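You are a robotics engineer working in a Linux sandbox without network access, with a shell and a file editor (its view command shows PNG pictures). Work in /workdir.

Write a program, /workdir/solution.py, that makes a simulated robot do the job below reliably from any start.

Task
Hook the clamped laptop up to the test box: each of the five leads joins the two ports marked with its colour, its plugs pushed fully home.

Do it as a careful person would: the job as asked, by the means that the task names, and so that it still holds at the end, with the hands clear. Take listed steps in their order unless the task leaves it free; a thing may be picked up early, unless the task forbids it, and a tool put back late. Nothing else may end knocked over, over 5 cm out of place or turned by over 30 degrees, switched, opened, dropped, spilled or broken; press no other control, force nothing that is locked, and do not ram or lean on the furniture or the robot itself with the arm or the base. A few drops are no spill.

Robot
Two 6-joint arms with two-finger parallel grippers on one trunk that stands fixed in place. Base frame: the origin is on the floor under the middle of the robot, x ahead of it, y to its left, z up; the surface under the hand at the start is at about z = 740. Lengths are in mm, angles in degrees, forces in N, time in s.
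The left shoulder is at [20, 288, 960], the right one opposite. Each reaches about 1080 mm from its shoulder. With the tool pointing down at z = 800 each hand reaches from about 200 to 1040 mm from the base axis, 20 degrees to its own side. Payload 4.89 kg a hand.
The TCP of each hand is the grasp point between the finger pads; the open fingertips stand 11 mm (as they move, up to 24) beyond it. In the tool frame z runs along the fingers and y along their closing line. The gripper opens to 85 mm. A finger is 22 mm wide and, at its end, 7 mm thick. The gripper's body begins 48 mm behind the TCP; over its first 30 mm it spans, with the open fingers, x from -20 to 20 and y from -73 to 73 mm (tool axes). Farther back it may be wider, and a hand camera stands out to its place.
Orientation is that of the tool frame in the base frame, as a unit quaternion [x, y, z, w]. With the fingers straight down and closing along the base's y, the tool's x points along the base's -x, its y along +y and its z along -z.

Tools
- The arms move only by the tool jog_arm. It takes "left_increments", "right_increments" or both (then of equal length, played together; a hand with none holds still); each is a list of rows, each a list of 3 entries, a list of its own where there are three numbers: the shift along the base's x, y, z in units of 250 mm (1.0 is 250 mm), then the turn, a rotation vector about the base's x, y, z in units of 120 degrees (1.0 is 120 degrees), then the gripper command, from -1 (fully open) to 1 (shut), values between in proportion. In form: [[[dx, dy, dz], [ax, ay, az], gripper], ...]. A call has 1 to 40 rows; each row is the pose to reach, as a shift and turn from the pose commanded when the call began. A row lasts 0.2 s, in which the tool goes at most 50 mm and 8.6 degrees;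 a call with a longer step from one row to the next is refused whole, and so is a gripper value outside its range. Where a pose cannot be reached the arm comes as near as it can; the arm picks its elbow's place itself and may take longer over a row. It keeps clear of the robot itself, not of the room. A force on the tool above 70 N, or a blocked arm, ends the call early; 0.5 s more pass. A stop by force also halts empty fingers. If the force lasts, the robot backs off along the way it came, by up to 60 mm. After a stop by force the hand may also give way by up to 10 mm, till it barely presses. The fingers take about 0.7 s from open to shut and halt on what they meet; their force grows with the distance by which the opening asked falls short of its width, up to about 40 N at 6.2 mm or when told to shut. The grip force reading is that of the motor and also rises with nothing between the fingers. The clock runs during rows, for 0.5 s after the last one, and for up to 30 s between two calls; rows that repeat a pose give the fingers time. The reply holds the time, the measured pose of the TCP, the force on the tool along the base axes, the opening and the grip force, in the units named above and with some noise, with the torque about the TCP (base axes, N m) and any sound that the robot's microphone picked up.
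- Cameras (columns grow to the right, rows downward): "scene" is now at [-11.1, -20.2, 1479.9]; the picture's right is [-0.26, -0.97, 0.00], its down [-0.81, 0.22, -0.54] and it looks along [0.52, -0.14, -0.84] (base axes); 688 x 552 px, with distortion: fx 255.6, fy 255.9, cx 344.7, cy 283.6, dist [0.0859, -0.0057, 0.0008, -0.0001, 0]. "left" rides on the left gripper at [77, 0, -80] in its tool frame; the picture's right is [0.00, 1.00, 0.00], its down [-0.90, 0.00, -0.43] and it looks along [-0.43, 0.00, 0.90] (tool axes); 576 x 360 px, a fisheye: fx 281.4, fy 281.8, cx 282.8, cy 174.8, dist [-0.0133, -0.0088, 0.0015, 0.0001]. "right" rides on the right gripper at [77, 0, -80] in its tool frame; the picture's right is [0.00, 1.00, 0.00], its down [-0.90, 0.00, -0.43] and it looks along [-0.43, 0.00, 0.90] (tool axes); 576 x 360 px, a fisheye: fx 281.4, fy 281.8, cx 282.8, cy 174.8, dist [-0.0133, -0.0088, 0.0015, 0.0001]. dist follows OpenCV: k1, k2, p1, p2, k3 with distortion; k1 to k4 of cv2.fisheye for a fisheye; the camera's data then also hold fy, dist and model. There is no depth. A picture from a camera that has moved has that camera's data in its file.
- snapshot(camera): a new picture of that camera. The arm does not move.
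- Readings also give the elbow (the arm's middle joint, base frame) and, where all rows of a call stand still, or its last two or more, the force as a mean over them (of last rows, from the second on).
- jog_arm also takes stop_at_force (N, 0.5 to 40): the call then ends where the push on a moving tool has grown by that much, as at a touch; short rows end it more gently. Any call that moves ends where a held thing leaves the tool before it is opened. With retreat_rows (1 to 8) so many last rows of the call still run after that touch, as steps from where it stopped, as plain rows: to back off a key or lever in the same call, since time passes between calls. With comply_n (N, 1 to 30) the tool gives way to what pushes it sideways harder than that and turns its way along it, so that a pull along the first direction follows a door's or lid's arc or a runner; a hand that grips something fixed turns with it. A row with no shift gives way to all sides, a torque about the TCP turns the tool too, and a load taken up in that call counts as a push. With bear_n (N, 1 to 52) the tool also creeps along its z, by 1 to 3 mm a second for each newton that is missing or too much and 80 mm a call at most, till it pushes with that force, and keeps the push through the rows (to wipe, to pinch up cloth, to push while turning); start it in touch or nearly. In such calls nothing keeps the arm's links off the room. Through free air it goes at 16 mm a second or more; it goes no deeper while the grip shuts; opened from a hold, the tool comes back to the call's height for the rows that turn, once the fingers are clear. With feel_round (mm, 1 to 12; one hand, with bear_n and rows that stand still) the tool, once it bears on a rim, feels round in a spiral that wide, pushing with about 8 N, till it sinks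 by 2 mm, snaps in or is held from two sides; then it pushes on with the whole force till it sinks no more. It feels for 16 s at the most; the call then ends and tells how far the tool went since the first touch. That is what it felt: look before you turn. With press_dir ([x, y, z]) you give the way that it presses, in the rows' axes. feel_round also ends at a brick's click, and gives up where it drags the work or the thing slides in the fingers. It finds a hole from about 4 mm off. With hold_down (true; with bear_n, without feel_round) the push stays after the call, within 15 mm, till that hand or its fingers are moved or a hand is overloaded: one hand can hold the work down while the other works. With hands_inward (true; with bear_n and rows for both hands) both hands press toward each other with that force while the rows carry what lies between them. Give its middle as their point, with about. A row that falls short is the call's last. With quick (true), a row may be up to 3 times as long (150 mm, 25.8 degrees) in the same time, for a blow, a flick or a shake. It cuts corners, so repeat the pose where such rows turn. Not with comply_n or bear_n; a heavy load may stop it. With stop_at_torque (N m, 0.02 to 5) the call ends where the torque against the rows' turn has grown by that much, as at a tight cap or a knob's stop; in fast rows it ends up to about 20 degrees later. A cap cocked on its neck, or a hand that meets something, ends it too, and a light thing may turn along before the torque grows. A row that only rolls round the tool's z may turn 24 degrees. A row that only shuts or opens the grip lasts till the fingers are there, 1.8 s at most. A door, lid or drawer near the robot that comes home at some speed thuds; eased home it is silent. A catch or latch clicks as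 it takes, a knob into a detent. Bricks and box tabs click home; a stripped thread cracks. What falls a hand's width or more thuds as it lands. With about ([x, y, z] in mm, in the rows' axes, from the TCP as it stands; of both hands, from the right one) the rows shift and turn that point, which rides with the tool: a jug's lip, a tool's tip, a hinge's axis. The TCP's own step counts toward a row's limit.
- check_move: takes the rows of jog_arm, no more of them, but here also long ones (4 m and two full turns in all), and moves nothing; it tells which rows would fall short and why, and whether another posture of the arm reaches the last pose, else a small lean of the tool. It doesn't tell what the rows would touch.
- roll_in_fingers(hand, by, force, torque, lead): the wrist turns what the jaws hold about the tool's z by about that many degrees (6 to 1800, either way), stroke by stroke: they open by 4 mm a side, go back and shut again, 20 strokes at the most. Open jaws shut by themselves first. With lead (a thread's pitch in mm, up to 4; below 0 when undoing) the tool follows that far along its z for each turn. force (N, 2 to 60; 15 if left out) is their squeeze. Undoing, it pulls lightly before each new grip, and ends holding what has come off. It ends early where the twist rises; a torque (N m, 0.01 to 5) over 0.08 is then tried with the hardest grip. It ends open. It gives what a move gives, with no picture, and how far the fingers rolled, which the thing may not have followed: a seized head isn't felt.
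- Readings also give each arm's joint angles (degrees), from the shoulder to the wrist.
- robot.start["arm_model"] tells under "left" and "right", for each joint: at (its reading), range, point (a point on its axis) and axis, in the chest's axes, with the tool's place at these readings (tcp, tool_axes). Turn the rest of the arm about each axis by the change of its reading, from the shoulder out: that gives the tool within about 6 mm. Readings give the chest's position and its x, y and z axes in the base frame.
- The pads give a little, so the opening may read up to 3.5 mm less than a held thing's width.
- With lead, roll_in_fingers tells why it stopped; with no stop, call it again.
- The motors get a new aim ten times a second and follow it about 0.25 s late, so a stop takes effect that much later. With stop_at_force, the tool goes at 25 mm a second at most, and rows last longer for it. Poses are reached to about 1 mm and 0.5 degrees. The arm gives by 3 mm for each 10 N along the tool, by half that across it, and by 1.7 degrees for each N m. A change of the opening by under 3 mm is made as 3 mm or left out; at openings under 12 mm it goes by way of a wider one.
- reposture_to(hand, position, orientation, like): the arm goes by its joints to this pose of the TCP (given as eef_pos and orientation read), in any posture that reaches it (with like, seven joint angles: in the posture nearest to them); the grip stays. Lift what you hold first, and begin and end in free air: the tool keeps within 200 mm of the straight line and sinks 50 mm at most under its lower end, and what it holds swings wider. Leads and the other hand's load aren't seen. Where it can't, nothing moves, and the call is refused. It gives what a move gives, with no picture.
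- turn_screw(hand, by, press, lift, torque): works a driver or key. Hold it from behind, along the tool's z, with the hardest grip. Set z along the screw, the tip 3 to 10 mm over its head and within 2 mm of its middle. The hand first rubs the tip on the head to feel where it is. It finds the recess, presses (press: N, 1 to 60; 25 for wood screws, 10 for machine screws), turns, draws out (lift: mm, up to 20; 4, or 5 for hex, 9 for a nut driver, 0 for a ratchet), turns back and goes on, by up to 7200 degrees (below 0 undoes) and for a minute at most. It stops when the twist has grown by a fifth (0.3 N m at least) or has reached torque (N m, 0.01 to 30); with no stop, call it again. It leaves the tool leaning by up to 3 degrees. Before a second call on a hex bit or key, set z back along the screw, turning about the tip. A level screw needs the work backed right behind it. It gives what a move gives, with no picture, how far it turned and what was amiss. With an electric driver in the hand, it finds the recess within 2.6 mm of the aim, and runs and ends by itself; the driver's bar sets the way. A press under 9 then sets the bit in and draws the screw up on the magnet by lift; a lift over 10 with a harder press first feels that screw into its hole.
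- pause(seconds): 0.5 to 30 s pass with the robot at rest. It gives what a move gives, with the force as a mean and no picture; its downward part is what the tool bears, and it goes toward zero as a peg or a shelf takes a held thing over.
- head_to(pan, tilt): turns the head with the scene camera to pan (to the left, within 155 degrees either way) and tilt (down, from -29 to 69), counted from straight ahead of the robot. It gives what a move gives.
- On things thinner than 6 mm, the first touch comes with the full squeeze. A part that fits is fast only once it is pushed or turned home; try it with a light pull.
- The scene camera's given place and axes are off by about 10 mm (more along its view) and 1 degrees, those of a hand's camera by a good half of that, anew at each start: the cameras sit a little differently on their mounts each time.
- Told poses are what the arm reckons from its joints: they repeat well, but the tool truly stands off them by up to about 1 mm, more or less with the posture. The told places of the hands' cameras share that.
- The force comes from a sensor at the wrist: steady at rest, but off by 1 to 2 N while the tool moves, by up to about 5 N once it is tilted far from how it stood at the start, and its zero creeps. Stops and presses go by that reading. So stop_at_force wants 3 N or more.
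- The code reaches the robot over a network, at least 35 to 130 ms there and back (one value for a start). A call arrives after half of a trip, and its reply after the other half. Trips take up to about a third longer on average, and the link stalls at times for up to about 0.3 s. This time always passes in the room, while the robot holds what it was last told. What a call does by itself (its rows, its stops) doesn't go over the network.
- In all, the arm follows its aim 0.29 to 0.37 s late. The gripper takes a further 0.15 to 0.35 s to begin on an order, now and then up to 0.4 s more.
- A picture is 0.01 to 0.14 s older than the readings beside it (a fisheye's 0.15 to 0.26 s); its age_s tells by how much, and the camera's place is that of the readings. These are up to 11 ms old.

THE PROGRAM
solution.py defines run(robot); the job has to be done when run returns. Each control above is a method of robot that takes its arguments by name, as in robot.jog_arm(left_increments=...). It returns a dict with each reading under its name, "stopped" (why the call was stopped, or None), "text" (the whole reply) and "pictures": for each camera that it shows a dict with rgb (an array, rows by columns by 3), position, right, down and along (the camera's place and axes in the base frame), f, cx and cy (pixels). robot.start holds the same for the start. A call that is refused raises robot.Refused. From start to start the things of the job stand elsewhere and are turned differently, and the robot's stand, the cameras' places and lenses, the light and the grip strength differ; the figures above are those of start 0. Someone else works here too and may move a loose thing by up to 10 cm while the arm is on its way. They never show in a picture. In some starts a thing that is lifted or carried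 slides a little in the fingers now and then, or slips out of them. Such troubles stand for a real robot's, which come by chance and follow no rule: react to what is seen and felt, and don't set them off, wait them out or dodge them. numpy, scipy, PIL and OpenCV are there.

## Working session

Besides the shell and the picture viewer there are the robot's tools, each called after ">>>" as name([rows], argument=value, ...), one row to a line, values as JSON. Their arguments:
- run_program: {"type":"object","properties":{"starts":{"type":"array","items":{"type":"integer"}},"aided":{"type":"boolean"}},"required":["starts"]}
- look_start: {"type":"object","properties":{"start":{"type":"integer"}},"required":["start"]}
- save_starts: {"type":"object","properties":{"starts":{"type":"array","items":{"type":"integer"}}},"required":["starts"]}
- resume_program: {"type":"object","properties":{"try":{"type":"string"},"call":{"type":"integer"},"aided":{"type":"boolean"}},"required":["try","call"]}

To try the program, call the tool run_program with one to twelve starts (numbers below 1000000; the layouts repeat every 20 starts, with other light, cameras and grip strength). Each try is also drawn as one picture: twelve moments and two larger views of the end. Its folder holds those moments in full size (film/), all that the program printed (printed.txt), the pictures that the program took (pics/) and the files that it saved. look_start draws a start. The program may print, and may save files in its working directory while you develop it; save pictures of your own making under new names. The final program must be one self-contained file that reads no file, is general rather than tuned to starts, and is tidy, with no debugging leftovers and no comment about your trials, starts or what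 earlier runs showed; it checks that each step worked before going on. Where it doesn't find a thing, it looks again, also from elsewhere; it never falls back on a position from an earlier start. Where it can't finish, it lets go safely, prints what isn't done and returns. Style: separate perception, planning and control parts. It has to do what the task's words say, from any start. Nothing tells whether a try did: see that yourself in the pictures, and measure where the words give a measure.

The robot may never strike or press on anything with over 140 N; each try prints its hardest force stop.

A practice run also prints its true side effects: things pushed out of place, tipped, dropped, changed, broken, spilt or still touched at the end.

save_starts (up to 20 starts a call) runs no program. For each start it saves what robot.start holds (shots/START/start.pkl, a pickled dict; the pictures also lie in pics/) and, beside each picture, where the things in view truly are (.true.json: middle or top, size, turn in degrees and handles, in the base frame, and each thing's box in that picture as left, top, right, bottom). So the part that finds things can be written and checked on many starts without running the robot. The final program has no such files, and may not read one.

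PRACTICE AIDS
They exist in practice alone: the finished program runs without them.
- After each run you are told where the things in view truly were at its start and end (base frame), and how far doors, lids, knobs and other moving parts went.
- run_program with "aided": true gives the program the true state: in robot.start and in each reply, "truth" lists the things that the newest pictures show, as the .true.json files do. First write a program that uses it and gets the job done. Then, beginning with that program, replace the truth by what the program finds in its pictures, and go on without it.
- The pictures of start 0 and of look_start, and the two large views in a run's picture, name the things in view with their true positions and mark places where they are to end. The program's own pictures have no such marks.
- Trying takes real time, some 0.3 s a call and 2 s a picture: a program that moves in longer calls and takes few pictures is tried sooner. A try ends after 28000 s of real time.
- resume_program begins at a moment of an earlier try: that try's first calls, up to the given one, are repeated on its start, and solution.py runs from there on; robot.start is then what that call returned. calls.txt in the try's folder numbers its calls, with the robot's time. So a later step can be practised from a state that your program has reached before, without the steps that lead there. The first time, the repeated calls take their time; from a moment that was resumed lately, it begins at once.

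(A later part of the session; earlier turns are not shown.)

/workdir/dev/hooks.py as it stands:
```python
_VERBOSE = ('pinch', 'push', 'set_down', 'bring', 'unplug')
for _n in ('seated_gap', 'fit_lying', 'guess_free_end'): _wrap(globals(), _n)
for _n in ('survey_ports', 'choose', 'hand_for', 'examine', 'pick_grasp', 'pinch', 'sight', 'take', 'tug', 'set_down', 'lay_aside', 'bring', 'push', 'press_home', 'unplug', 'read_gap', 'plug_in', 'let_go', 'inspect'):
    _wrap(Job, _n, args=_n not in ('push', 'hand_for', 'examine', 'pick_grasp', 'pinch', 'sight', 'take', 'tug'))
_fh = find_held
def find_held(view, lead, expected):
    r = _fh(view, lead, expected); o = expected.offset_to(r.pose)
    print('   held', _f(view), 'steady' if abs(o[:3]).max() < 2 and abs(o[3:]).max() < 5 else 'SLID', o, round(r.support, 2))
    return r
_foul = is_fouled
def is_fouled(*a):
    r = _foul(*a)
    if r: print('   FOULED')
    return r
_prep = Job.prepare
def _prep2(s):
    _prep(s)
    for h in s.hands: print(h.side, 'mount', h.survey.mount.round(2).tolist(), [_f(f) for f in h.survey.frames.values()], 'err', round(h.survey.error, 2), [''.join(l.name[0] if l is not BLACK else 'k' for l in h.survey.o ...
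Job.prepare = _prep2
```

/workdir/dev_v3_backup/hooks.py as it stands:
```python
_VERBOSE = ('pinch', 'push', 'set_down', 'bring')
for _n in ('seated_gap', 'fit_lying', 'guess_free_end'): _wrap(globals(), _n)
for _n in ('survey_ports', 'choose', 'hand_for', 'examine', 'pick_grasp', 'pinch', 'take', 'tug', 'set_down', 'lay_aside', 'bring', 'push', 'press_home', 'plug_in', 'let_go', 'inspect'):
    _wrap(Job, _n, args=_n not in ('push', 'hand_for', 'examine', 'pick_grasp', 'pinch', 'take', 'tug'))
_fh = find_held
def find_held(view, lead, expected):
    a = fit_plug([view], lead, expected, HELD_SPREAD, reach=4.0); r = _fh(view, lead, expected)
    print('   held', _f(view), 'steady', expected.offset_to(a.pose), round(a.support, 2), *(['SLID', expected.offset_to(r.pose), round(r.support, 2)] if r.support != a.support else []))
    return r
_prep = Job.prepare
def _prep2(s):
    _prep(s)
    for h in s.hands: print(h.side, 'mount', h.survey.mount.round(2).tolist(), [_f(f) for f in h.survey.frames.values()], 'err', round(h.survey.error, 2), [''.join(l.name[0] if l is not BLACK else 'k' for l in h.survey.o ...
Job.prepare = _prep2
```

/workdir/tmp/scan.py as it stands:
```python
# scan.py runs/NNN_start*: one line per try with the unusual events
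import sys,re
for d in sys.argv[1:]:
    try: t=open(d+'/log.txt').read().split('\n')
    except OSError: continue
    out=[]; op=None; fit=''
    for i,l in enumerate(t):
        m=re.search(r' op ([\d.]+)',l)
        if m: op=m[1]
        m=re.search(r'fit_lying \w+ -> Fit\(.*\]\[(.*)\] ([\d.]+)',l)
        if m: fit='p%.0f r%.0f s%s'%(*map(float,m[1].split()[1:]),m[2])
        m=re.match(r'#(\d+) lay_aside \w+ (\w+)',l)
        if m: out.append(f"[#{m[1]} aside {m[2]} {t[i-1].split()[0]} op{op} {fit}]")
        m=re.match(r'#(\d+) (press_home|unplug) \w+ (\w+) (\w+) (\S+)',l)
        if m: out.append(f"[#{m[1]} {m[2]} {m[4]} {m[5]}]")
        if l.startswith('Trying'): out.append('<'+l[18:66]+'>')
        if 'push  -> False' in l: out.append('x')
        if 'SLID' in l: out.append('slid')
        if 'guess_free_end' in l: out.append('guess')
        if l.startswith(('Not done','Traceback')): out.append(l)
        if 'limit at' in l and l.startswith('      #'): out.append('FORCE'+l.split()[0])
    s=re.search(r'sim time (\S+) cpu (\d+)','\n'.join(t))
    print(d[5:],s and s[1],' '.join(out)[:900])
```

>>> run_program(starts=[20,21,22,23,24,25,26,27,28,29,30,31])

```text
start 20: the program ran to its end; ended at 753 s after 417 calls; force stops 0; side effects: none; picture: runs/019_start20/film.png
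truly, at the start (base frame, mm): black power lead middle [367.0, -383.0, 743.0]; black power plug middle [318.0, -230.0, 745.0], turned 26.0 degrees; black power plug middle [275.0, -251.0, 745.0], turned 26.0 degrees; yellow network lead middle [482.0, 127.0, 743.0]; yellow network plug middle [516.0, -35.0, 746.0], turned 171.0 degrees; yellow network plug middle [469.0, -27.0, 746.0], turned 171.0 degrees; blue video lead middle [533.0, -373.0, 743.0]; blue video plug middle [479.0, -222.0, 745.0], turned 28.0 degrees; blue video plug middle [437.0, -245.0, 745.0], turned 28.0 degrees; red data lead middle [295.0, 50.0, 744.0]; red data plug middle [286.0, -110.0, 744.0], turned 165.0 degrees; red data plug middle [239.0, -99.0, 744.0], turned 166.0 degrees; green sound lead middle [340.0, 81.0, 742.0]; green sound plug middle [427.0, -57.0, 745.0], turned -156.0 degrees; green sound plug middle [383.0, -76.0, 745.0], turned -156.0 degrees
truly, at the end (base frame, mm): black power lead middle [449.0, -24.0, 764.0]; black power plug middle [540.0, 151.0, 782.0], turned -90.0 degrees; black power plug middle [540.0, -180.0, 782.0], turned -90.0 degrees; yellow network lead middle [400.0, -31.0, 757.0]; yellow network plug middle [542.0, 113.0, 782.0], turned -89.0 degrees; yellow network plug middle [542.0, -140.0, 782.0], turned -91.0 degrees; blue video lead middle [418.0, -113.0, 757.0]; blue video plug middle [539.0, -300.0, 782.0], turned -91.0 degrees; blue video plug middle [539.0, 75.0, 782.0], turned -90.0 degrees; red data lead middle [398.0, -73.0, 760.0]; red data plug middle [539.0, 37.0, 782.0], turned -90.0 degrees; red data plug middle [539.0, -220.0, 782.0], turned -90.0 degrees; green sound lead middle [417.0, -83.0, 755.0]; green sound plug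 middle [543.0, -1.0, 782.0], turned -90.0 degrees; green sound plug middle [543.0, -260.0, 782.0], turned -90.0 degrees; label feeder middle [501.0, 820.0, 777.0], turned -90.0 degrees
left: [] turns 11 tugs 1

start 21: the program ran to its end; ended at 841 s after 468 calls; force stops 0; side effects: none; picture: runs/019_start21/film.png
truly, at the start (base frame, mm): black power lead middle [423.0, -64.0, 743.0]; black power plug middle [504.0, 74.0, 745.0], turned -22.0 degrees; black power plug middle [459.0, 92.0, 745.0], turned -22.0 degrees; yellow network lead middle [570.0, 351.0, 745.0]; yellow network plug middle [639.0, 205.0, 746.0], turned -163.0 degrees; yellow network plug middle [593.0, 191.0, 747.0], turned -163.0 degrees; blue video lead middle [616.0, -52.0, 743.0]; blue video plug middle [627.0, 108.0, 745.0], turned 38.0 degrees; blue video plug middle [589.0, 78.0, 745.0], turned 38.0 degrees; red data lead middle [550.0, 313.0, 742.0]; red data plug middle [488.0, 166.0, 744.0], turned 149.0 degrees; red data plug middle [447.0, 191.0, 744.0], turned 149.0 degrees; green sound lead middle [307.0, 247.0, 731.0]; green sound plug middle [391.0, 112.0, 745.0], turned -153.0 degrees; green sound plug middle [348.0, 91.0, 745.0], turned -154.0 degrees
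truly, at the end (base frame, mm): black power lead middle [508.0, 129.0, 759.0]; black power plug middle [640.0, -30.0, 782.0], turned -91.0 degrees; black power plug middle [640.0, 300.0, 782.0], turned -89.0 degrees; yellow network lead middle [500.0, 127.0, 758.0]; yellow network plug middle [642.0, 263.0, 782.0], turned -89.0 degrees; yellow network plug middle [642.0, 10.0, 782.0], turned -89.0 degrees; blue video lead middle [553.0, 46.0, 764.0]; blue video plug middle [639.0, -150.0, 782.0], turned -90.0 degrees; blue video plug middle [639.0, 225.0, 782.0], turned -90.0 degrees; red data lead middle [503.0, 89.0, 758.0]; red data plug middle [639.0, 187.0, 782.0], turned -90.0 degrees; red data plug middle [639.0, -70.0, 782.0], turned -91.0 degrees; green sound lead middle [501.0, 8.0, 759.0]; green sound plug middle [643.0, 149.0, 782.0], turned -90.0 degrees; green sound plug middle [643.0, -110.0, 782.0], turned -89.0 degrees; slim battery pack middle [490.0, -743.0, 756.0], turned -90.0 degrees
left: [] turns 14 tugs 4

start 22: the program ran to its end; ended at 1161 s after 678 calls; force stops 0; side effects: none; picture: runs/019_start22/film.png
truly, at the start (base frame, mm): black power lead middle [395.0, -215.0, 745.0]; black power plug middle [366.0, -60.0, 745.0], turned 19.0 degrees; black power plug middle [320.0, -75.0, 745.0], turned 19.0 degrees; yellow network lead middle [457.0, 88.0, 746.0]; yellow network plug middle [485.0, -50.0, 746.0], turned -149.0 degrees; yellow network plug middle [444.0, -75.0, 746.0], turned -149.0 degrees; blue video lead middle [356.0, -442.0, 743.0]; blue video plug middle [425.0, -297.0, 745.0], turned -17.0 degrees; blue video plug middle [379.0, -283.0, 745.0], turned -17.0 degrees; red data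 lead middle [505.0, 201.0, 742.0]; red data plug middle [429.0, 60.0, 744.0], turned 143.0 degrees; red data plug middle [390.0, 89.0, 744.0], turned 143.0 degrees; green sound lead middle [367.0, 197.0, 742.0]; green sound plug middle [335.0, 37.0, 745.0], turned 160.0 degrees; green sound plug middle [289.0, 54.0, 745.0], turned 160.0 degrees
truly, at the end (base frame, mm): black power lead middle [456.0, -21.0, 757.0]; black power plug middle [590.0, -180.0, 781.0], turned -91.0 degrees; black power plug middle [589.0, 151.0, 782.0], turned -89.0 degrees; yellow network lead middle [455.0, -5.0, 757.0]; yellow network plug middle [592.0, 112.0, 782.0], turned -88.0 degrees; yellow network plug middle [592.0, -140.0, 782.0], turned -90.0 degrees; blue video lead middle [467.0, -113.0, 762.0]; blue video plug middle [589.0, -300.0, 782.0], turned -91.0 degrees; blue video plug middle [589.0, 75.0, 782.0], turned -90.0 degrees; red data lead middle [456.0, -54.0, 757.0]; red data plug middle [589.0, 38.0, 782.0], turned -93.0 degrees; red data plug middle [589.0, -220.0, 782.0], turned -91.0 degrees; green sound lead middle [447.0, -124.0, 760.0]; green sound plug middle [593.0, -1.0, 782.0], turned -90.0 degrees; green sound plug middle [593.0, -260.0, 782.0], turned -90.0 degrees
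left: [] turns 18 tugs 3

start 23: the program ran to its end; ended at 992 s after 593 calls; force stops 0; side effects: none; picture: runs/019_start23/film.png
truly, at the start (base frame, mm): black power lead middle [309.0, -88.0, 743.0]; black power plug middle [332.0, 71.0, 745.0], turned 0.0 degrees; black power plug middle [284.0, 70.0, 745.0], turned 0.0 degrees; yellow network lead middle [546.0, 249.0, 743.0]; yellow network plug middle [599.0, 97.0, 746.0], turned -170.0 degrees; yellow network plug middle [554.0, 88.0, 746.0], turned -169.0 degrees; blue video lead middle [517.0, -204.0, 743.0]; blue video plug middle [480.0, -49.0, 745.0], turned 22.0 degrees; blue video plug middle [436.0, -66.0, 745.0], turned 22.0 degrees; red data lead middle [397.0, 248.0, 742.0]; red data plug middle [420.0, 116.0, 744.0], turned -145.0 degrees; red data plug middle [381.0, 88.0, 744.0], turned -145.0 degrees; green sound lead middle [367.0, 395.0, 742.0]; green sound plug middle [372.0, 232.0, 745.0], turned 173.0 degrees; green sound plug middle [324.0, 238.0, 745.0], turned 173.0 degrees
truly, at the end (base frame, mm): black power lead middle [519.0, 114.0, 758.0]; black power plug middle [590.0, 301.0, 782.0], turned -89.0 degrees; black power plug middle [590.0, -30.0, 782.0], turned -90.0 degrees; yellow network lead middle [506.0, 192.0, 760.0]; yellow network plug middle [592.0, 263.0, 782.0], turned -90.0 degrees; yellow network plug middle [592.0, 10.0, 782.0], turned -91.0 degrees; blue video lead middle [464.0, 37.0, 759.0]; blue video plug middle [589.0, -150.0, 782.0], turned -90.0 degrees; blue video plug middle [589.0, 225.0, 782.0], turned -90.0 degrees; red data lead middle [450.0, 74.0, 760.0]; red data plug middle [589.0, 187.0, 782.0],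 turned -90.0 degrees; red data plug middle [589.0, -70.0, 782.0], turned -90.0 degrees; green sound lead middle [447.0, 26.0, 758.0]; green sound plug middle [593.0, 149.0, 782.0], turned -90.0 degrees; green sound plug middle [593.0, -110.0, 782.0], turned -90.0 degrees; slim battery pack middle [440.0, -743.0, 756.0], turned -90.0 degrees
left: [] turns 17 tugs 3

start 24: the program ran to its end; ended at 1166 s after 643 calls; force stops 0; side effects: none; picture: runs/019_start24/film.png
truly, at the start (base frame, mm): black power lead middle [384.0, -288.0, 743.0]; black power plug middle [365.0, -129.0, 745.0], turned 15.0 degrees; black power plug middle [319.0, -142.0, 745.0], turned 15.0 degrees; yellow network lead middle [559.0, 152.0, 743.0]; yellow network plug middle [520.0, -5.0, 746.0], turned 157.0 degrees; yellow network plug middle [476.0, 14.0, 746.0], turned 157.0 degrees; blue video lead middle [562.0, -390.0, 743.0]; blue video plug middle [547.0, -231.0, 745.0], turned 14.0 degrees; blue video plug middle [500.0, -242.0, 745.0], turned 14.0 degrees; red data lead middle [414.0, 95.0, 742.0]; red data plug middle [430.0, -64.0, 744.0], turned 177.0 degrees; red data plug middle [382.0, -61.0, 744.0], turned 177.0 degrees; green sound lead middle [320.0, 189.0, 742.0]; green sound plug middle [338.0, 27.0, 745.0], turned 178.0 degrees; green sound plug middle [290.0, 29.0, 745.0], turned 178.0 degrees
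truly, at the end (base frame, mm): black power lead middle [463.0, -9.0, 757.0]; black power plug middle [590.0, -180.0, 782.0], turned -90.0 degrees; black power plug middle [590.0, 151.0, 782.0], turned -89.0 degrees; yellow network lead middle [484.0, 17.0, 764.0]; yellow network plug middle [592.0, 113.0, 782.0], turned -90.0 degrees; yellow network plug middle [592.0, -139.0, 782.0], turned -92.0 degrees; blue video lead middle [467.0, -111.0, 757.0]; blue video plug middle [589.0, -299.0, 782.0], turned -91.0 degrees; blue video plug middle [589.0, 75.0, 781.0], turned -89.0 degrees; red data lead middle [478.0, -38.0, 760.0]; red data plug middle [589.0, -220.0, 781.0], turned -90.0 degrees; red data plug middle [589.0, 37.0, 781.0], turned -91.0 degrees; green sound lead middle [447.0, -116.0, 762.0]; green sound plug middle [593.0, -1.0, 782.0], turned -90.0 degrees; green sound plug middle [593.0, -260.0, 782.0], turned -90.0 degrees
left: [] turns 22 tugs 8

start 25: the program ran to its end; ended at 756 s after 421 calls; force stops 0; side effects: none; picture: runs/019_start25/film.png
truly, at the start (base frame, mm): black power lead middle [311.0, -321.0, 743.0]; black power plug middle [324.0, -162.0, 745.0], turned 4.0 degrees; black power plug middle [276.0, -165.0, 745.0], turned 4.0 degrees; yellow network lead middle [461.0, 206.0, 745.0]; yellow network plug middle [558.0, 78.0, 746.0], turned -150.0 degrees; yellow network plug middle [517.0, 54.0, 746.0], turned -150.0 degrees; blue video lead middle [500.0, -352.0, 743.0]; blue video plug middle [475.0, -194.0, 745.0], turned 18.0 degrees; blue video plug middle [429.0, -209.0, 745.0], turned 18.0 degrees; red data lead middle [415.0, 206.0, 742.0]; red data plug middle [430.0, 47.0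, 744.0], turned 177.0 degrees; red data plug middle [382.0, 49.0, 744.0], turned 176.0 degrees; green sound lead middle [325.0, 126.0, 742.0]; green sound plug middle [341.0, -36.0, 745.0], turned 177.0 degrees; green sound plug middle [293.0, -34.0, 745.0], turned 177.0 degrees
truly, at the end (base frame, mm): black power lead middle [458.0, 28.0, 761.0]; black power plug middle [590.0, -130.0, 782.0], turned -90.0 degrees; black power plug middle [590.0, 201.0, 782.0], turned -90.0 degrees; yellow network lead middle [447.0, 39.0, 756.0]; yellow network plug middle [592.0, 163.0, 782.0], turned -90.0 degrees; yellow network plug middle [592.0, -90.0, 782.0], turned -91.0 degrees; blue video lead middle [467.0, -62.0, 760.0]; blue video plug middle [589.0, -250.0, 782.0], turned -91.0 degrees; blue video plug middle [589.0, 125.0, 782.0], turned -89.0 degrees; red data lead middle [449.0, -25.0, 762.0]; red data plug middle [589.0, 86.0, 782.0], turned -87.0 degrees; red data plug middle [589.0, -169.0, 782.0], turned -92.0 degrees; green sound lead middle [448.0, -88.0, 759.0]; green sound plug middle [593.0, 49.0, 782.0], turned -90.0 degrees; green sound plug middle [593.0, -210.0, 782.0], turned -90.0 degrees; slim battery pack middle [440.0, -843.0, 756.0], turned -90.0 degrees
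left: [] turns 11 tugs 0

start 26: the program ran to its end; ended at 715 s after 412 calls; force stops 0; side effects: none; picture: runs/019_start26/film.png
truly, at the start (base frame, mm): black power lead middle [420.0, -221.0, 743.0]; black power plug middle [342.0, -82.0, 745.0], turned 38.0 degrees; black power plug middle [304.0, -111.0, 745.0], turned 38.0 degrees; yellow network lead middle [497.0, 144.0, 743.0]; yellow network plug middle [535.0, -16.0, 746.0], turned 171.0 degrees; yellow network plug middle [488.0, -9.0, 746.0], turned 171.0 degrees; blue video lead middle [325.0, -413.0, 743.0]; blue video plug middle [365.0, -258.0, 745.0], turned -6.0 degrees; blue video plug middle [317.0, -253.0, 745.0], turned -6.0 degrees; red data lead middle [399.0, 54.0, 743.0]; red data plug middle [464.0, -95.0, 744.0], turned 162.0 degrees; red data plug middle [418.0, -80.0, 744.0], turned 162.0 degrees; green sound lead middle [418.0, 250.0, 742.0]; green sound plug middle [411.0, 87.0, 745.0], turned 169.0 degrees; green sound plug middle [364.0, 97.0, 745.0], turned 170.0 degrees
truly, at the end (base frame, mm): black power lead middle [408.0, -23.0, 760.0]; black power plug middle [540.0, -180.0, 782.0], turned -90.0 degrees; black power plug middle [540.0, 151.0, 783.0], turned -90.0 degrees; yellow network lead middle [399.0, -30.0, 757.0]; yellow network plug middle [542.0, 113.0, 782.0], turned -89.0 degrees; yellow network plug middle [542.0, -139.0, 782.0], turned -92.0 degrees; blue video lead middle [417.0, -113.0, 764.0]; blue video plug middle [539.0, -300.0, 782.0], turned -90.0 degrees; blue video plug middle [539.0, 75.0, 782.0], turned -90.0 degrees; red data lead middle [407.0, -119.0, 757.0]; red data plug middle [539.0, 37.0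, 782.0], turned -90.0 degrees; red data plug middle [539.0, -220.0, 782.0], turned -91.0 degrees; green sound lead middle [398.0, -129.0, 755.0]; green sound plug middle [543.0, -1.0, 782.0], turned -90.0 degrees; green sound plug middle [543.0, -260.0, 782.0], turned -90.0 degrees; label feeder middle [501.0, 820.0, 777.0], turned -90.0 degrees
left: [] turns 11 tugs 1

start 27: the program ran to its end; ended at 1717 s after 1017 calls; force stops 0; side effects: none; picture: runs/019_start27/film.png
truly, at the start (base frame, mm): black power lead middle [366.0, -395.0, 743.0]; black power plug middle [396.0, -240.0, 745.0], turned -7.0 degrees; black power plug middle [364.0, -234.0, 745.0], turned -6.0 degrees; yellow network lead middle [606.0, 178.0, 743.0]; yellow network plug middle [600.0, 13.0, 746.0], turned 149.0 degrees; yellow network plug middle [559.0, 38.0, 746.0], turned 149.0 degrees; blue video lead middle [470.0, -273.0, 743.0]; blue video plug middle [578.0, -155.0, 745.0], turned -34.0 degrees; blue video plug middle [538.0, -129.0, 745.0], turned -34.0 degrees; red data lead middle [463.0, 23.0, 744.0]; red data plug middle [380.0, -114.0, 744.0], turned 140.0 degrees; red data plug middle [343.0, -83.0, 744.0], turned 140.0 degrees; green sound lead middle [469.0, 79.0, 742.0]; green sound plug middle [482.0, -83.0, 745.0], turned 175.0 degrees; green sound plug middle [434.0, -79.0, 745.0], turned 176.0 degrees
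truly, at the end (base frame, mm): black power lead middle [511.0, -22.0, 760.0]; black power plug middle [640.0, -180.0, 782.0], turned -91.0 degrees; black power plug middle [640.0, 150.0, 782.0], turned -88.0 degrees; yellow network lead middle [512.0, -23.0, 754.0]; yellow network plug middle [642.0, 113.0, 782.0], turned -89.0 degrees; yellow network plug middle [642.0, -140.0, 782.0], turned -91.0 degrees; blue video lead middle [517.0, -112.0, 760.0]; blue video plug middle [639.0, -300.0, 782.0], turned -92.0 degrees; blue video plug middle [639.0, 75.0, 782.0], turned -89.0 degrees; red data lead middle [516.0, -92.0, 767.0]; red data plug middle [639.0, 36.0, 782.0], turned 92.0 degrees; red data plug middle [639.0, -220.0, 782.0], turned 90.0 degrees; green sound lead middle [521.0, -80.0, 758.0]; green sound plug middle [643.0, -1.0, 782.0], turned -90.0 degrees; green sound plug middle [643.0, -260.0, 782.0], turned -90.0 degrees
left: [] turns 33 tugs 11

start 28: the program ran to its end; ended at 790 s after 437 calls; force stops 0; side effects: none; picture: runs/019_start28/film.png
truly, at the start (base frame, mm): black power lead middle [318.0, -220.0, 743.0]; black power plug middle [384.0, -75.0, 745.0], turned -16.0 degrees; black power plug middle [338.0, -61.0, 745.0], turned -16.0 degrees; yellow network lead middle [507.0, 358.0, 743.0]; yellow network plug middle [530.0, 198.0, 746.0], turned 180.0 degrees; yellow network plug middle [482.0, 198.0, 746.0], turned 180.0 degrees; blue video lead middle [466.0, -111.0, 743.0]; blue video plug middle [464.0, 49.0, 745.0], turned 9.0 degrees; blue video plug middle [417.0, 41.0, 745.0], turned 9.0 degrees; red data lead middle [392.0, 313.0, 742.0]; red data plug middle [430.0, 158.0, 744.0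], turned -175.0 degrees; red data plug middle [382.0, 154.0, 744.0], turned -175.0 degrees; green sound lead middle [272.0, 384.0, 741.0]; green sound plug middle [336.0, 235.0, 745.0], turned -165.0 degrees; green sound plug middle [290.0, 222.0, 745.0], turned -165.0 degrees
truly, at the end (base frame, mm): black power lead middle [462.0, 115.0, 760.0]; black power plug middle [590.0, -30.0, 782.0], turned -90.0 degrees; black power plug middle [589.0, 301.0, 782.0], turned -89.0 degrees; yellow network lead middle [452.0, 122.0, 757.0]; yellow network plug middle [592.0, 263.0, 782.0], turned -89.0 degrees; yellow network plug middle [592.0, 10.0, 782.0], turned -90.0 degrees; blue video lead middle [470.0, 54.0, 761.0]; blue video plug middle [589.0, -149.0, 782.0], turned -91.0 degrees; blue video plug middle [589.0, 225.0, 782.0], turned -90.0 degrees; red data lead middle [446.0, 61.0, 760.0]; red data plug middle [589.0, 187.0, 782.0], turned -90.0 degrees; red data plug middle [590.0, -70.0, 782.0], turned -90.0 degrees; green sound lead middle [446.0, 25.0, 760.0]; green sound plug middle [593.0, 149.0, 782.0], turned -90.0 degrees; green sound plug middle [593.0, -110.0, 782.0], turned -90.0 degrees; slim battery pack middle [440.0, -743.0, 756.0], turned -90.0 degrees
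left: [] turns 12 tugs 2

start 29: the program ran to its end; ended at 758 s after 426 calls; force stops 0; side effects: none; picture: runs/019_start29/film.png
truly, at the start (base frame, mm): black power lead middle [366.0, -225.0, 743.0]; black power plug middle [427.0, -77.0, 745.0], turned -14.0 degrees; black power plug middle [380.0, -66.0, 745.0], turned -14.0 degrees; yellow network lead middle [518.0, 314.0, 744.0]; yellow network plug middle [600.0, 175.0, 746.0], turned -158.0 degrees; yellow network plug middle [555.0, 157.0, 747.0], turned -158.0 degrees; blue video lead middle [489.0, -292.0, 743.0]; blue video plug middle [581.0, -162.0, 745.0], turned -27.0 degrees; blue video plug middle [538.0, -140.0, 745.0], turned -27.0 degrees; red data lead middle [556.0, 186.0, 742.0]; red data plug middle [563.0, 26.0, 744.0], turned 174.0 degrees; red data plug middle [515.0, 31.0, 744.0], turned 174.0 degrees; green sound lead middle [293.0, 183.0, 714.0]; green sound plug middle [393.0, 70.0, 745.0], turned -143.0 degrees; green sound plug middle [354.0, 39.0, 745.0], turned -142.0 degrees
truly, at the end (base frame, mm): black power lead middle [508.0, 82.0, 763.0]; black power plug middle [640.0, -80.0, 782.0], turned -90.0 degrees; black power plug middle [640.0, 251.0, 782.0], turned -90.0 degrees; yellow network lead middle [497.0, 80.0, 757.0]; yellow network plug middle [642.0, 213.0, 782.0], turned -89.0 degrees; yellow network plug middle [642.0, -40.0, 782.0], turned -90.0 degrees; blue video lead middle [517.0, -13.0, 762.0]; blue video plug middle [639.0, -200.0, 782.0], turned -91.0 degrees; blue video plug middle [639.0, 175.0, 782.0], turned -89.0 degrees; red data lead middle [509.0, 45.0, 756.0]; red data plug middle [639.0, 137.0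, 782.0], turned -90.0 degrees; red data plug middle [639.0, -120.0, 782.0], turned -90.0 degrees; green sound lead middle [500.0, -38.0, 763.0]; green sound plug middle [643.0, 99.0, 782.0], turned -90.0 degrees; green sound plug middle [643.0, -160.0, 782.0], turned -90.0 degrees; slim battery pack middle [490.0, -793.0, 756.0], turned -90.0 degrees
left: [] turns 11 tugs 1

start 30: the program ran to its end; ended at 1419 s after 824 calls; force stops 0; side effects: none; picture: runs/019_start30/film.png
truly, at the start (base frame, mm): black power lead middle [369.0, -176.0, 743.0]; black power plug middle [369.0, -16.0, 745.0], turned 9.0 degrees; black power plug middle [321.0, -23.0, 745.0], turned 9.0 degrees; yellow network lead middle [512.0, 261.0, 744.0]; yellow network plug middle [544.0, 103.0, 746.0], turned -177.0 degrees; yellow network plug middle [496.0, 100.0, 746.0], turned -177.0 degrees; blue video lead middle [440.0, -215.0, 743.0]; blue video plug middle [460.0, -56.0, 745.0], turned 2.0 degrees; blue video plug middle [412.0, -57.0, 745.0], turned 2.0 degrees; red data lead middle [534.0, 153.0, 742.0]; red data plug middle [547.0, -7.0, 744.0], turned 175.0 degrees; red data plug middle [499.0, -3.0, 744.0], turned 176.0 degrees; green sound lead middle [422.0, 218.0, 742.0]; green sound plug middle [445.0, 57.0, 745.0], turned 179.0 degrees; green sound plug middle [397.0, 58.0, 745.0], turned 179.0 degrees
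truly, at the end (base frame, mm): black power lead middle [486.0, -16.0, 757.0]; black power plug middle [589.0, -130.0, 781.0], turned -90.0 degrees; black power plug middle [589.0, 200.0, 782.0], turned -88.0 degrees; yellow network lead middle [501.0, 67.0, 760.0]; yellow network plug middle [592.0, -90.0, 782.0], turned -91.0 degrees; yellow network plug middle [592.0, 163.0, 782.0], turned -90.0 degrees; blue video lead middle [472.0, -68.0, 759.0]; blue video plug middle [589.0, -250.0, 782.0], turned -91.0 degrees; blue video plug middle [589.0, 125.0, 782.0], turned -89.0 degrees; red data lead middle [484.0, -4.0, 755.0]; red data plug middle [589.0, 86.0, 782.0], turned -89.0 degrees; red data plug middle [589.0, -170.0, 782.0], turned -91.0 degrees; green sound lead middle [454.0, -87.0, 759.0]; green sound plug middle [593.0, 49.0, 782.0], turned -90.0 degrees; green sound plug middle [593.0, -210.0, 782.0], turned -90.0 degrees; slim battery pack middle [440.0, -843.0, 756.0], turned -90.0 degrees
left: [] turns 28 tugs 7

start 31: the program ran to its end; ended at 917 s after 522 calls; force stops 0; side effects: none; picture: runs/019_start31/film.png
truly, at the start (base frame, mm): black power lead middle [358.0, -165.0, 743.0]; black power plug middle [372.0, -5.0, 745.0], turned 4.0 degrees; black power plug middle [324.0, -8.0, 745.0], turned 4.0 degrees; yellow network lead middle [509.0, 140.0, 743.0]; yellow network plug middle [579.0, -7.0, 746.0], turned -163.0 degrees; yellow network plug middle [533.0, -21.0, 746.0], turned -163.0 degrees; blue video lead middle [556.0, -306.0, 743.0]; blue video plug middle [552.0, -146.0, 745.0], turned 10.0 degrees; blue video plug middle [505.0, -154.0, 745.0], turned 10.0 degrees; red data lead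 middle [406.0, 129.0, 742.0]; red data plug middle [461.0, -21.0, 744.0], turned -169.0 degrees; red data plug middle [414.0, -30.0, 744.0], turned -169.0 degrees; green sound lead middle [310.0, 248.0, 742.0]; green sound plug middle [365.0, 95.0, 745.0], turned -168.0 degrees; green sound plug middle [318.0, 86.0, 745.0], turned -168.0 degrees
truly, at the end (base frame, mm): black power lead middle [514.0, 13.0, 767.0]; black power plug middle [590.0, 201.0, 782.0], turned -89.0 degrees; black power plug middle [590.0, -130.0, 782.0], turned -90.0 degrees; yellow network lead middle [447.0, 38.0, 756.0]; yellow network plug middle [592.0, 162.0, 782.0], turned -89.0 degrees; yellow network plug middle [592.0, -90.0, 782.0], turned -91.0 degrees; blue video lead middle [467.0, -63.0, 760.0]; blue video plug middle [589.0, -250.0, 782.0], turned -91.0 degrees; blue video plug middle [589.0, 125.0, 782.0], turned -89.0 degrees; red data lead middle [448.0, -50.0, 756.0]; red data plug middle [589.0, 87.0, 782.0], turned -90.0 degrees; red data plug middle [589.0, -170.0, 782.0], turned -90.0 degrees; green sound lead middle [447.0, -63.0, 760.0]; green sound plug middle [593.0, 49.0, 782.0], turned -90.0 degrees; green sound plug middle [593.0, -210.0, 782.0], turned -91.0 degrees; slim battery pack middle [440.0, -843.0, 756.0], turned -90.0 degrees
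left: [] turns 15 tugs 3
```

```bash
cd /workdir && python tmp/scan.py runs/019_start*; for d in runs/019_start*; do echo -n "${d#runs/019_} snaps $(grep -c 'heard: snap' $d/log.txt) other: $(grep 'heard' $d/log.txt | grep -v 'heard: snap' | grep -o 'heard[^]]*' | sort | uniq -c | tr '\n' ' ')"; echo; done
```

```text
019_start20 745.1 
019_start21 832.7 
019_start22 1154.0 slid x slid <black plug is not where it was seen> [#481 aside blue #481 op20.0 p-0 r-0 s0.96] slid x x x x x x x x x [#557 aside blue plug_in op20.5 p1 r0 s0.97]
019_start23 983.5 guess guess guess <black plug is not where it was seen> guess guess guess <black plug is not where it was seen> guess <fingers missed the black lead> guess <black plug does not lie as it seemed to> guess
019_start24 1158.3 <fingers missed the red lead> <fingers missed the red lead> <fingers did not close on the red plug> [#458 press_home red 1.04] <fingers did not close on the red plug>
019_start25 747.8 [#263 aside black #263 op10.9 p-1 r-6 s1.00]
019_start26 707.7 
019_start27 1709.3 <fingers missed the green lead> [#357 press_home green 4.88] [#372 unplug green 4.07] [#375 aside green #375 op9.6 p0 r1 s0.88] <fingers did not close on the green plug> slid guess <fingers did not close on the red plug> guess <red plug does not lie as it seemed to> guess guess <fingers did not close on the red plug> guess <red plug does not lie as it seemed to> guess <red plug does not lie as it seemed to> guess <red plug does not lie as it seemed to> guess <red plug does not lie as it seemed to> guess <red plug is not where it was seen> guess <red plug does not lie as it seemed to> guess
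019_start28 782.0 slid
019_start29 749.7 x x
019_start30 1410.8 [#198 aside blue #198 op20.0 p1 r0 s0.84] [#224 aside blue #224 op20.0 p1 r-1 s0.96] [#250 aside blue #250 op20.8 p-4 r12 s0.93] [#277 aside blue #277 op20.0 p-2 r-2 s0.96] <fingers missed the yellow lead> <fingers missed the green lead> <fingers did not close on the yellow plug> <fingers did not close on the yellow plug> <fingers did not close on the yellow plug> <fingers did not close on the yellow plug> <fingers did not close on the yellow plug> [#789 press_home black 0.82]
019_start31 908.7 [#317 aside black #317 op10.9 p-1 r-3 s1.00] slid
start20 snaps 10 other: 
start21 snaps 10 other: 
start22 snaps 10 other: 
start23 snaps 10 other: 
start24 snaps 10 other: 
start25 snaps 10 other: 
start26 snaps 10 other: 
start27 snaps 10 other: 
start28 snaps 10 other: 
start29 snaps 10 other: 
start30 snaps 10 other:       1 heard: thud' 
start31 snaps 10 other: 
```

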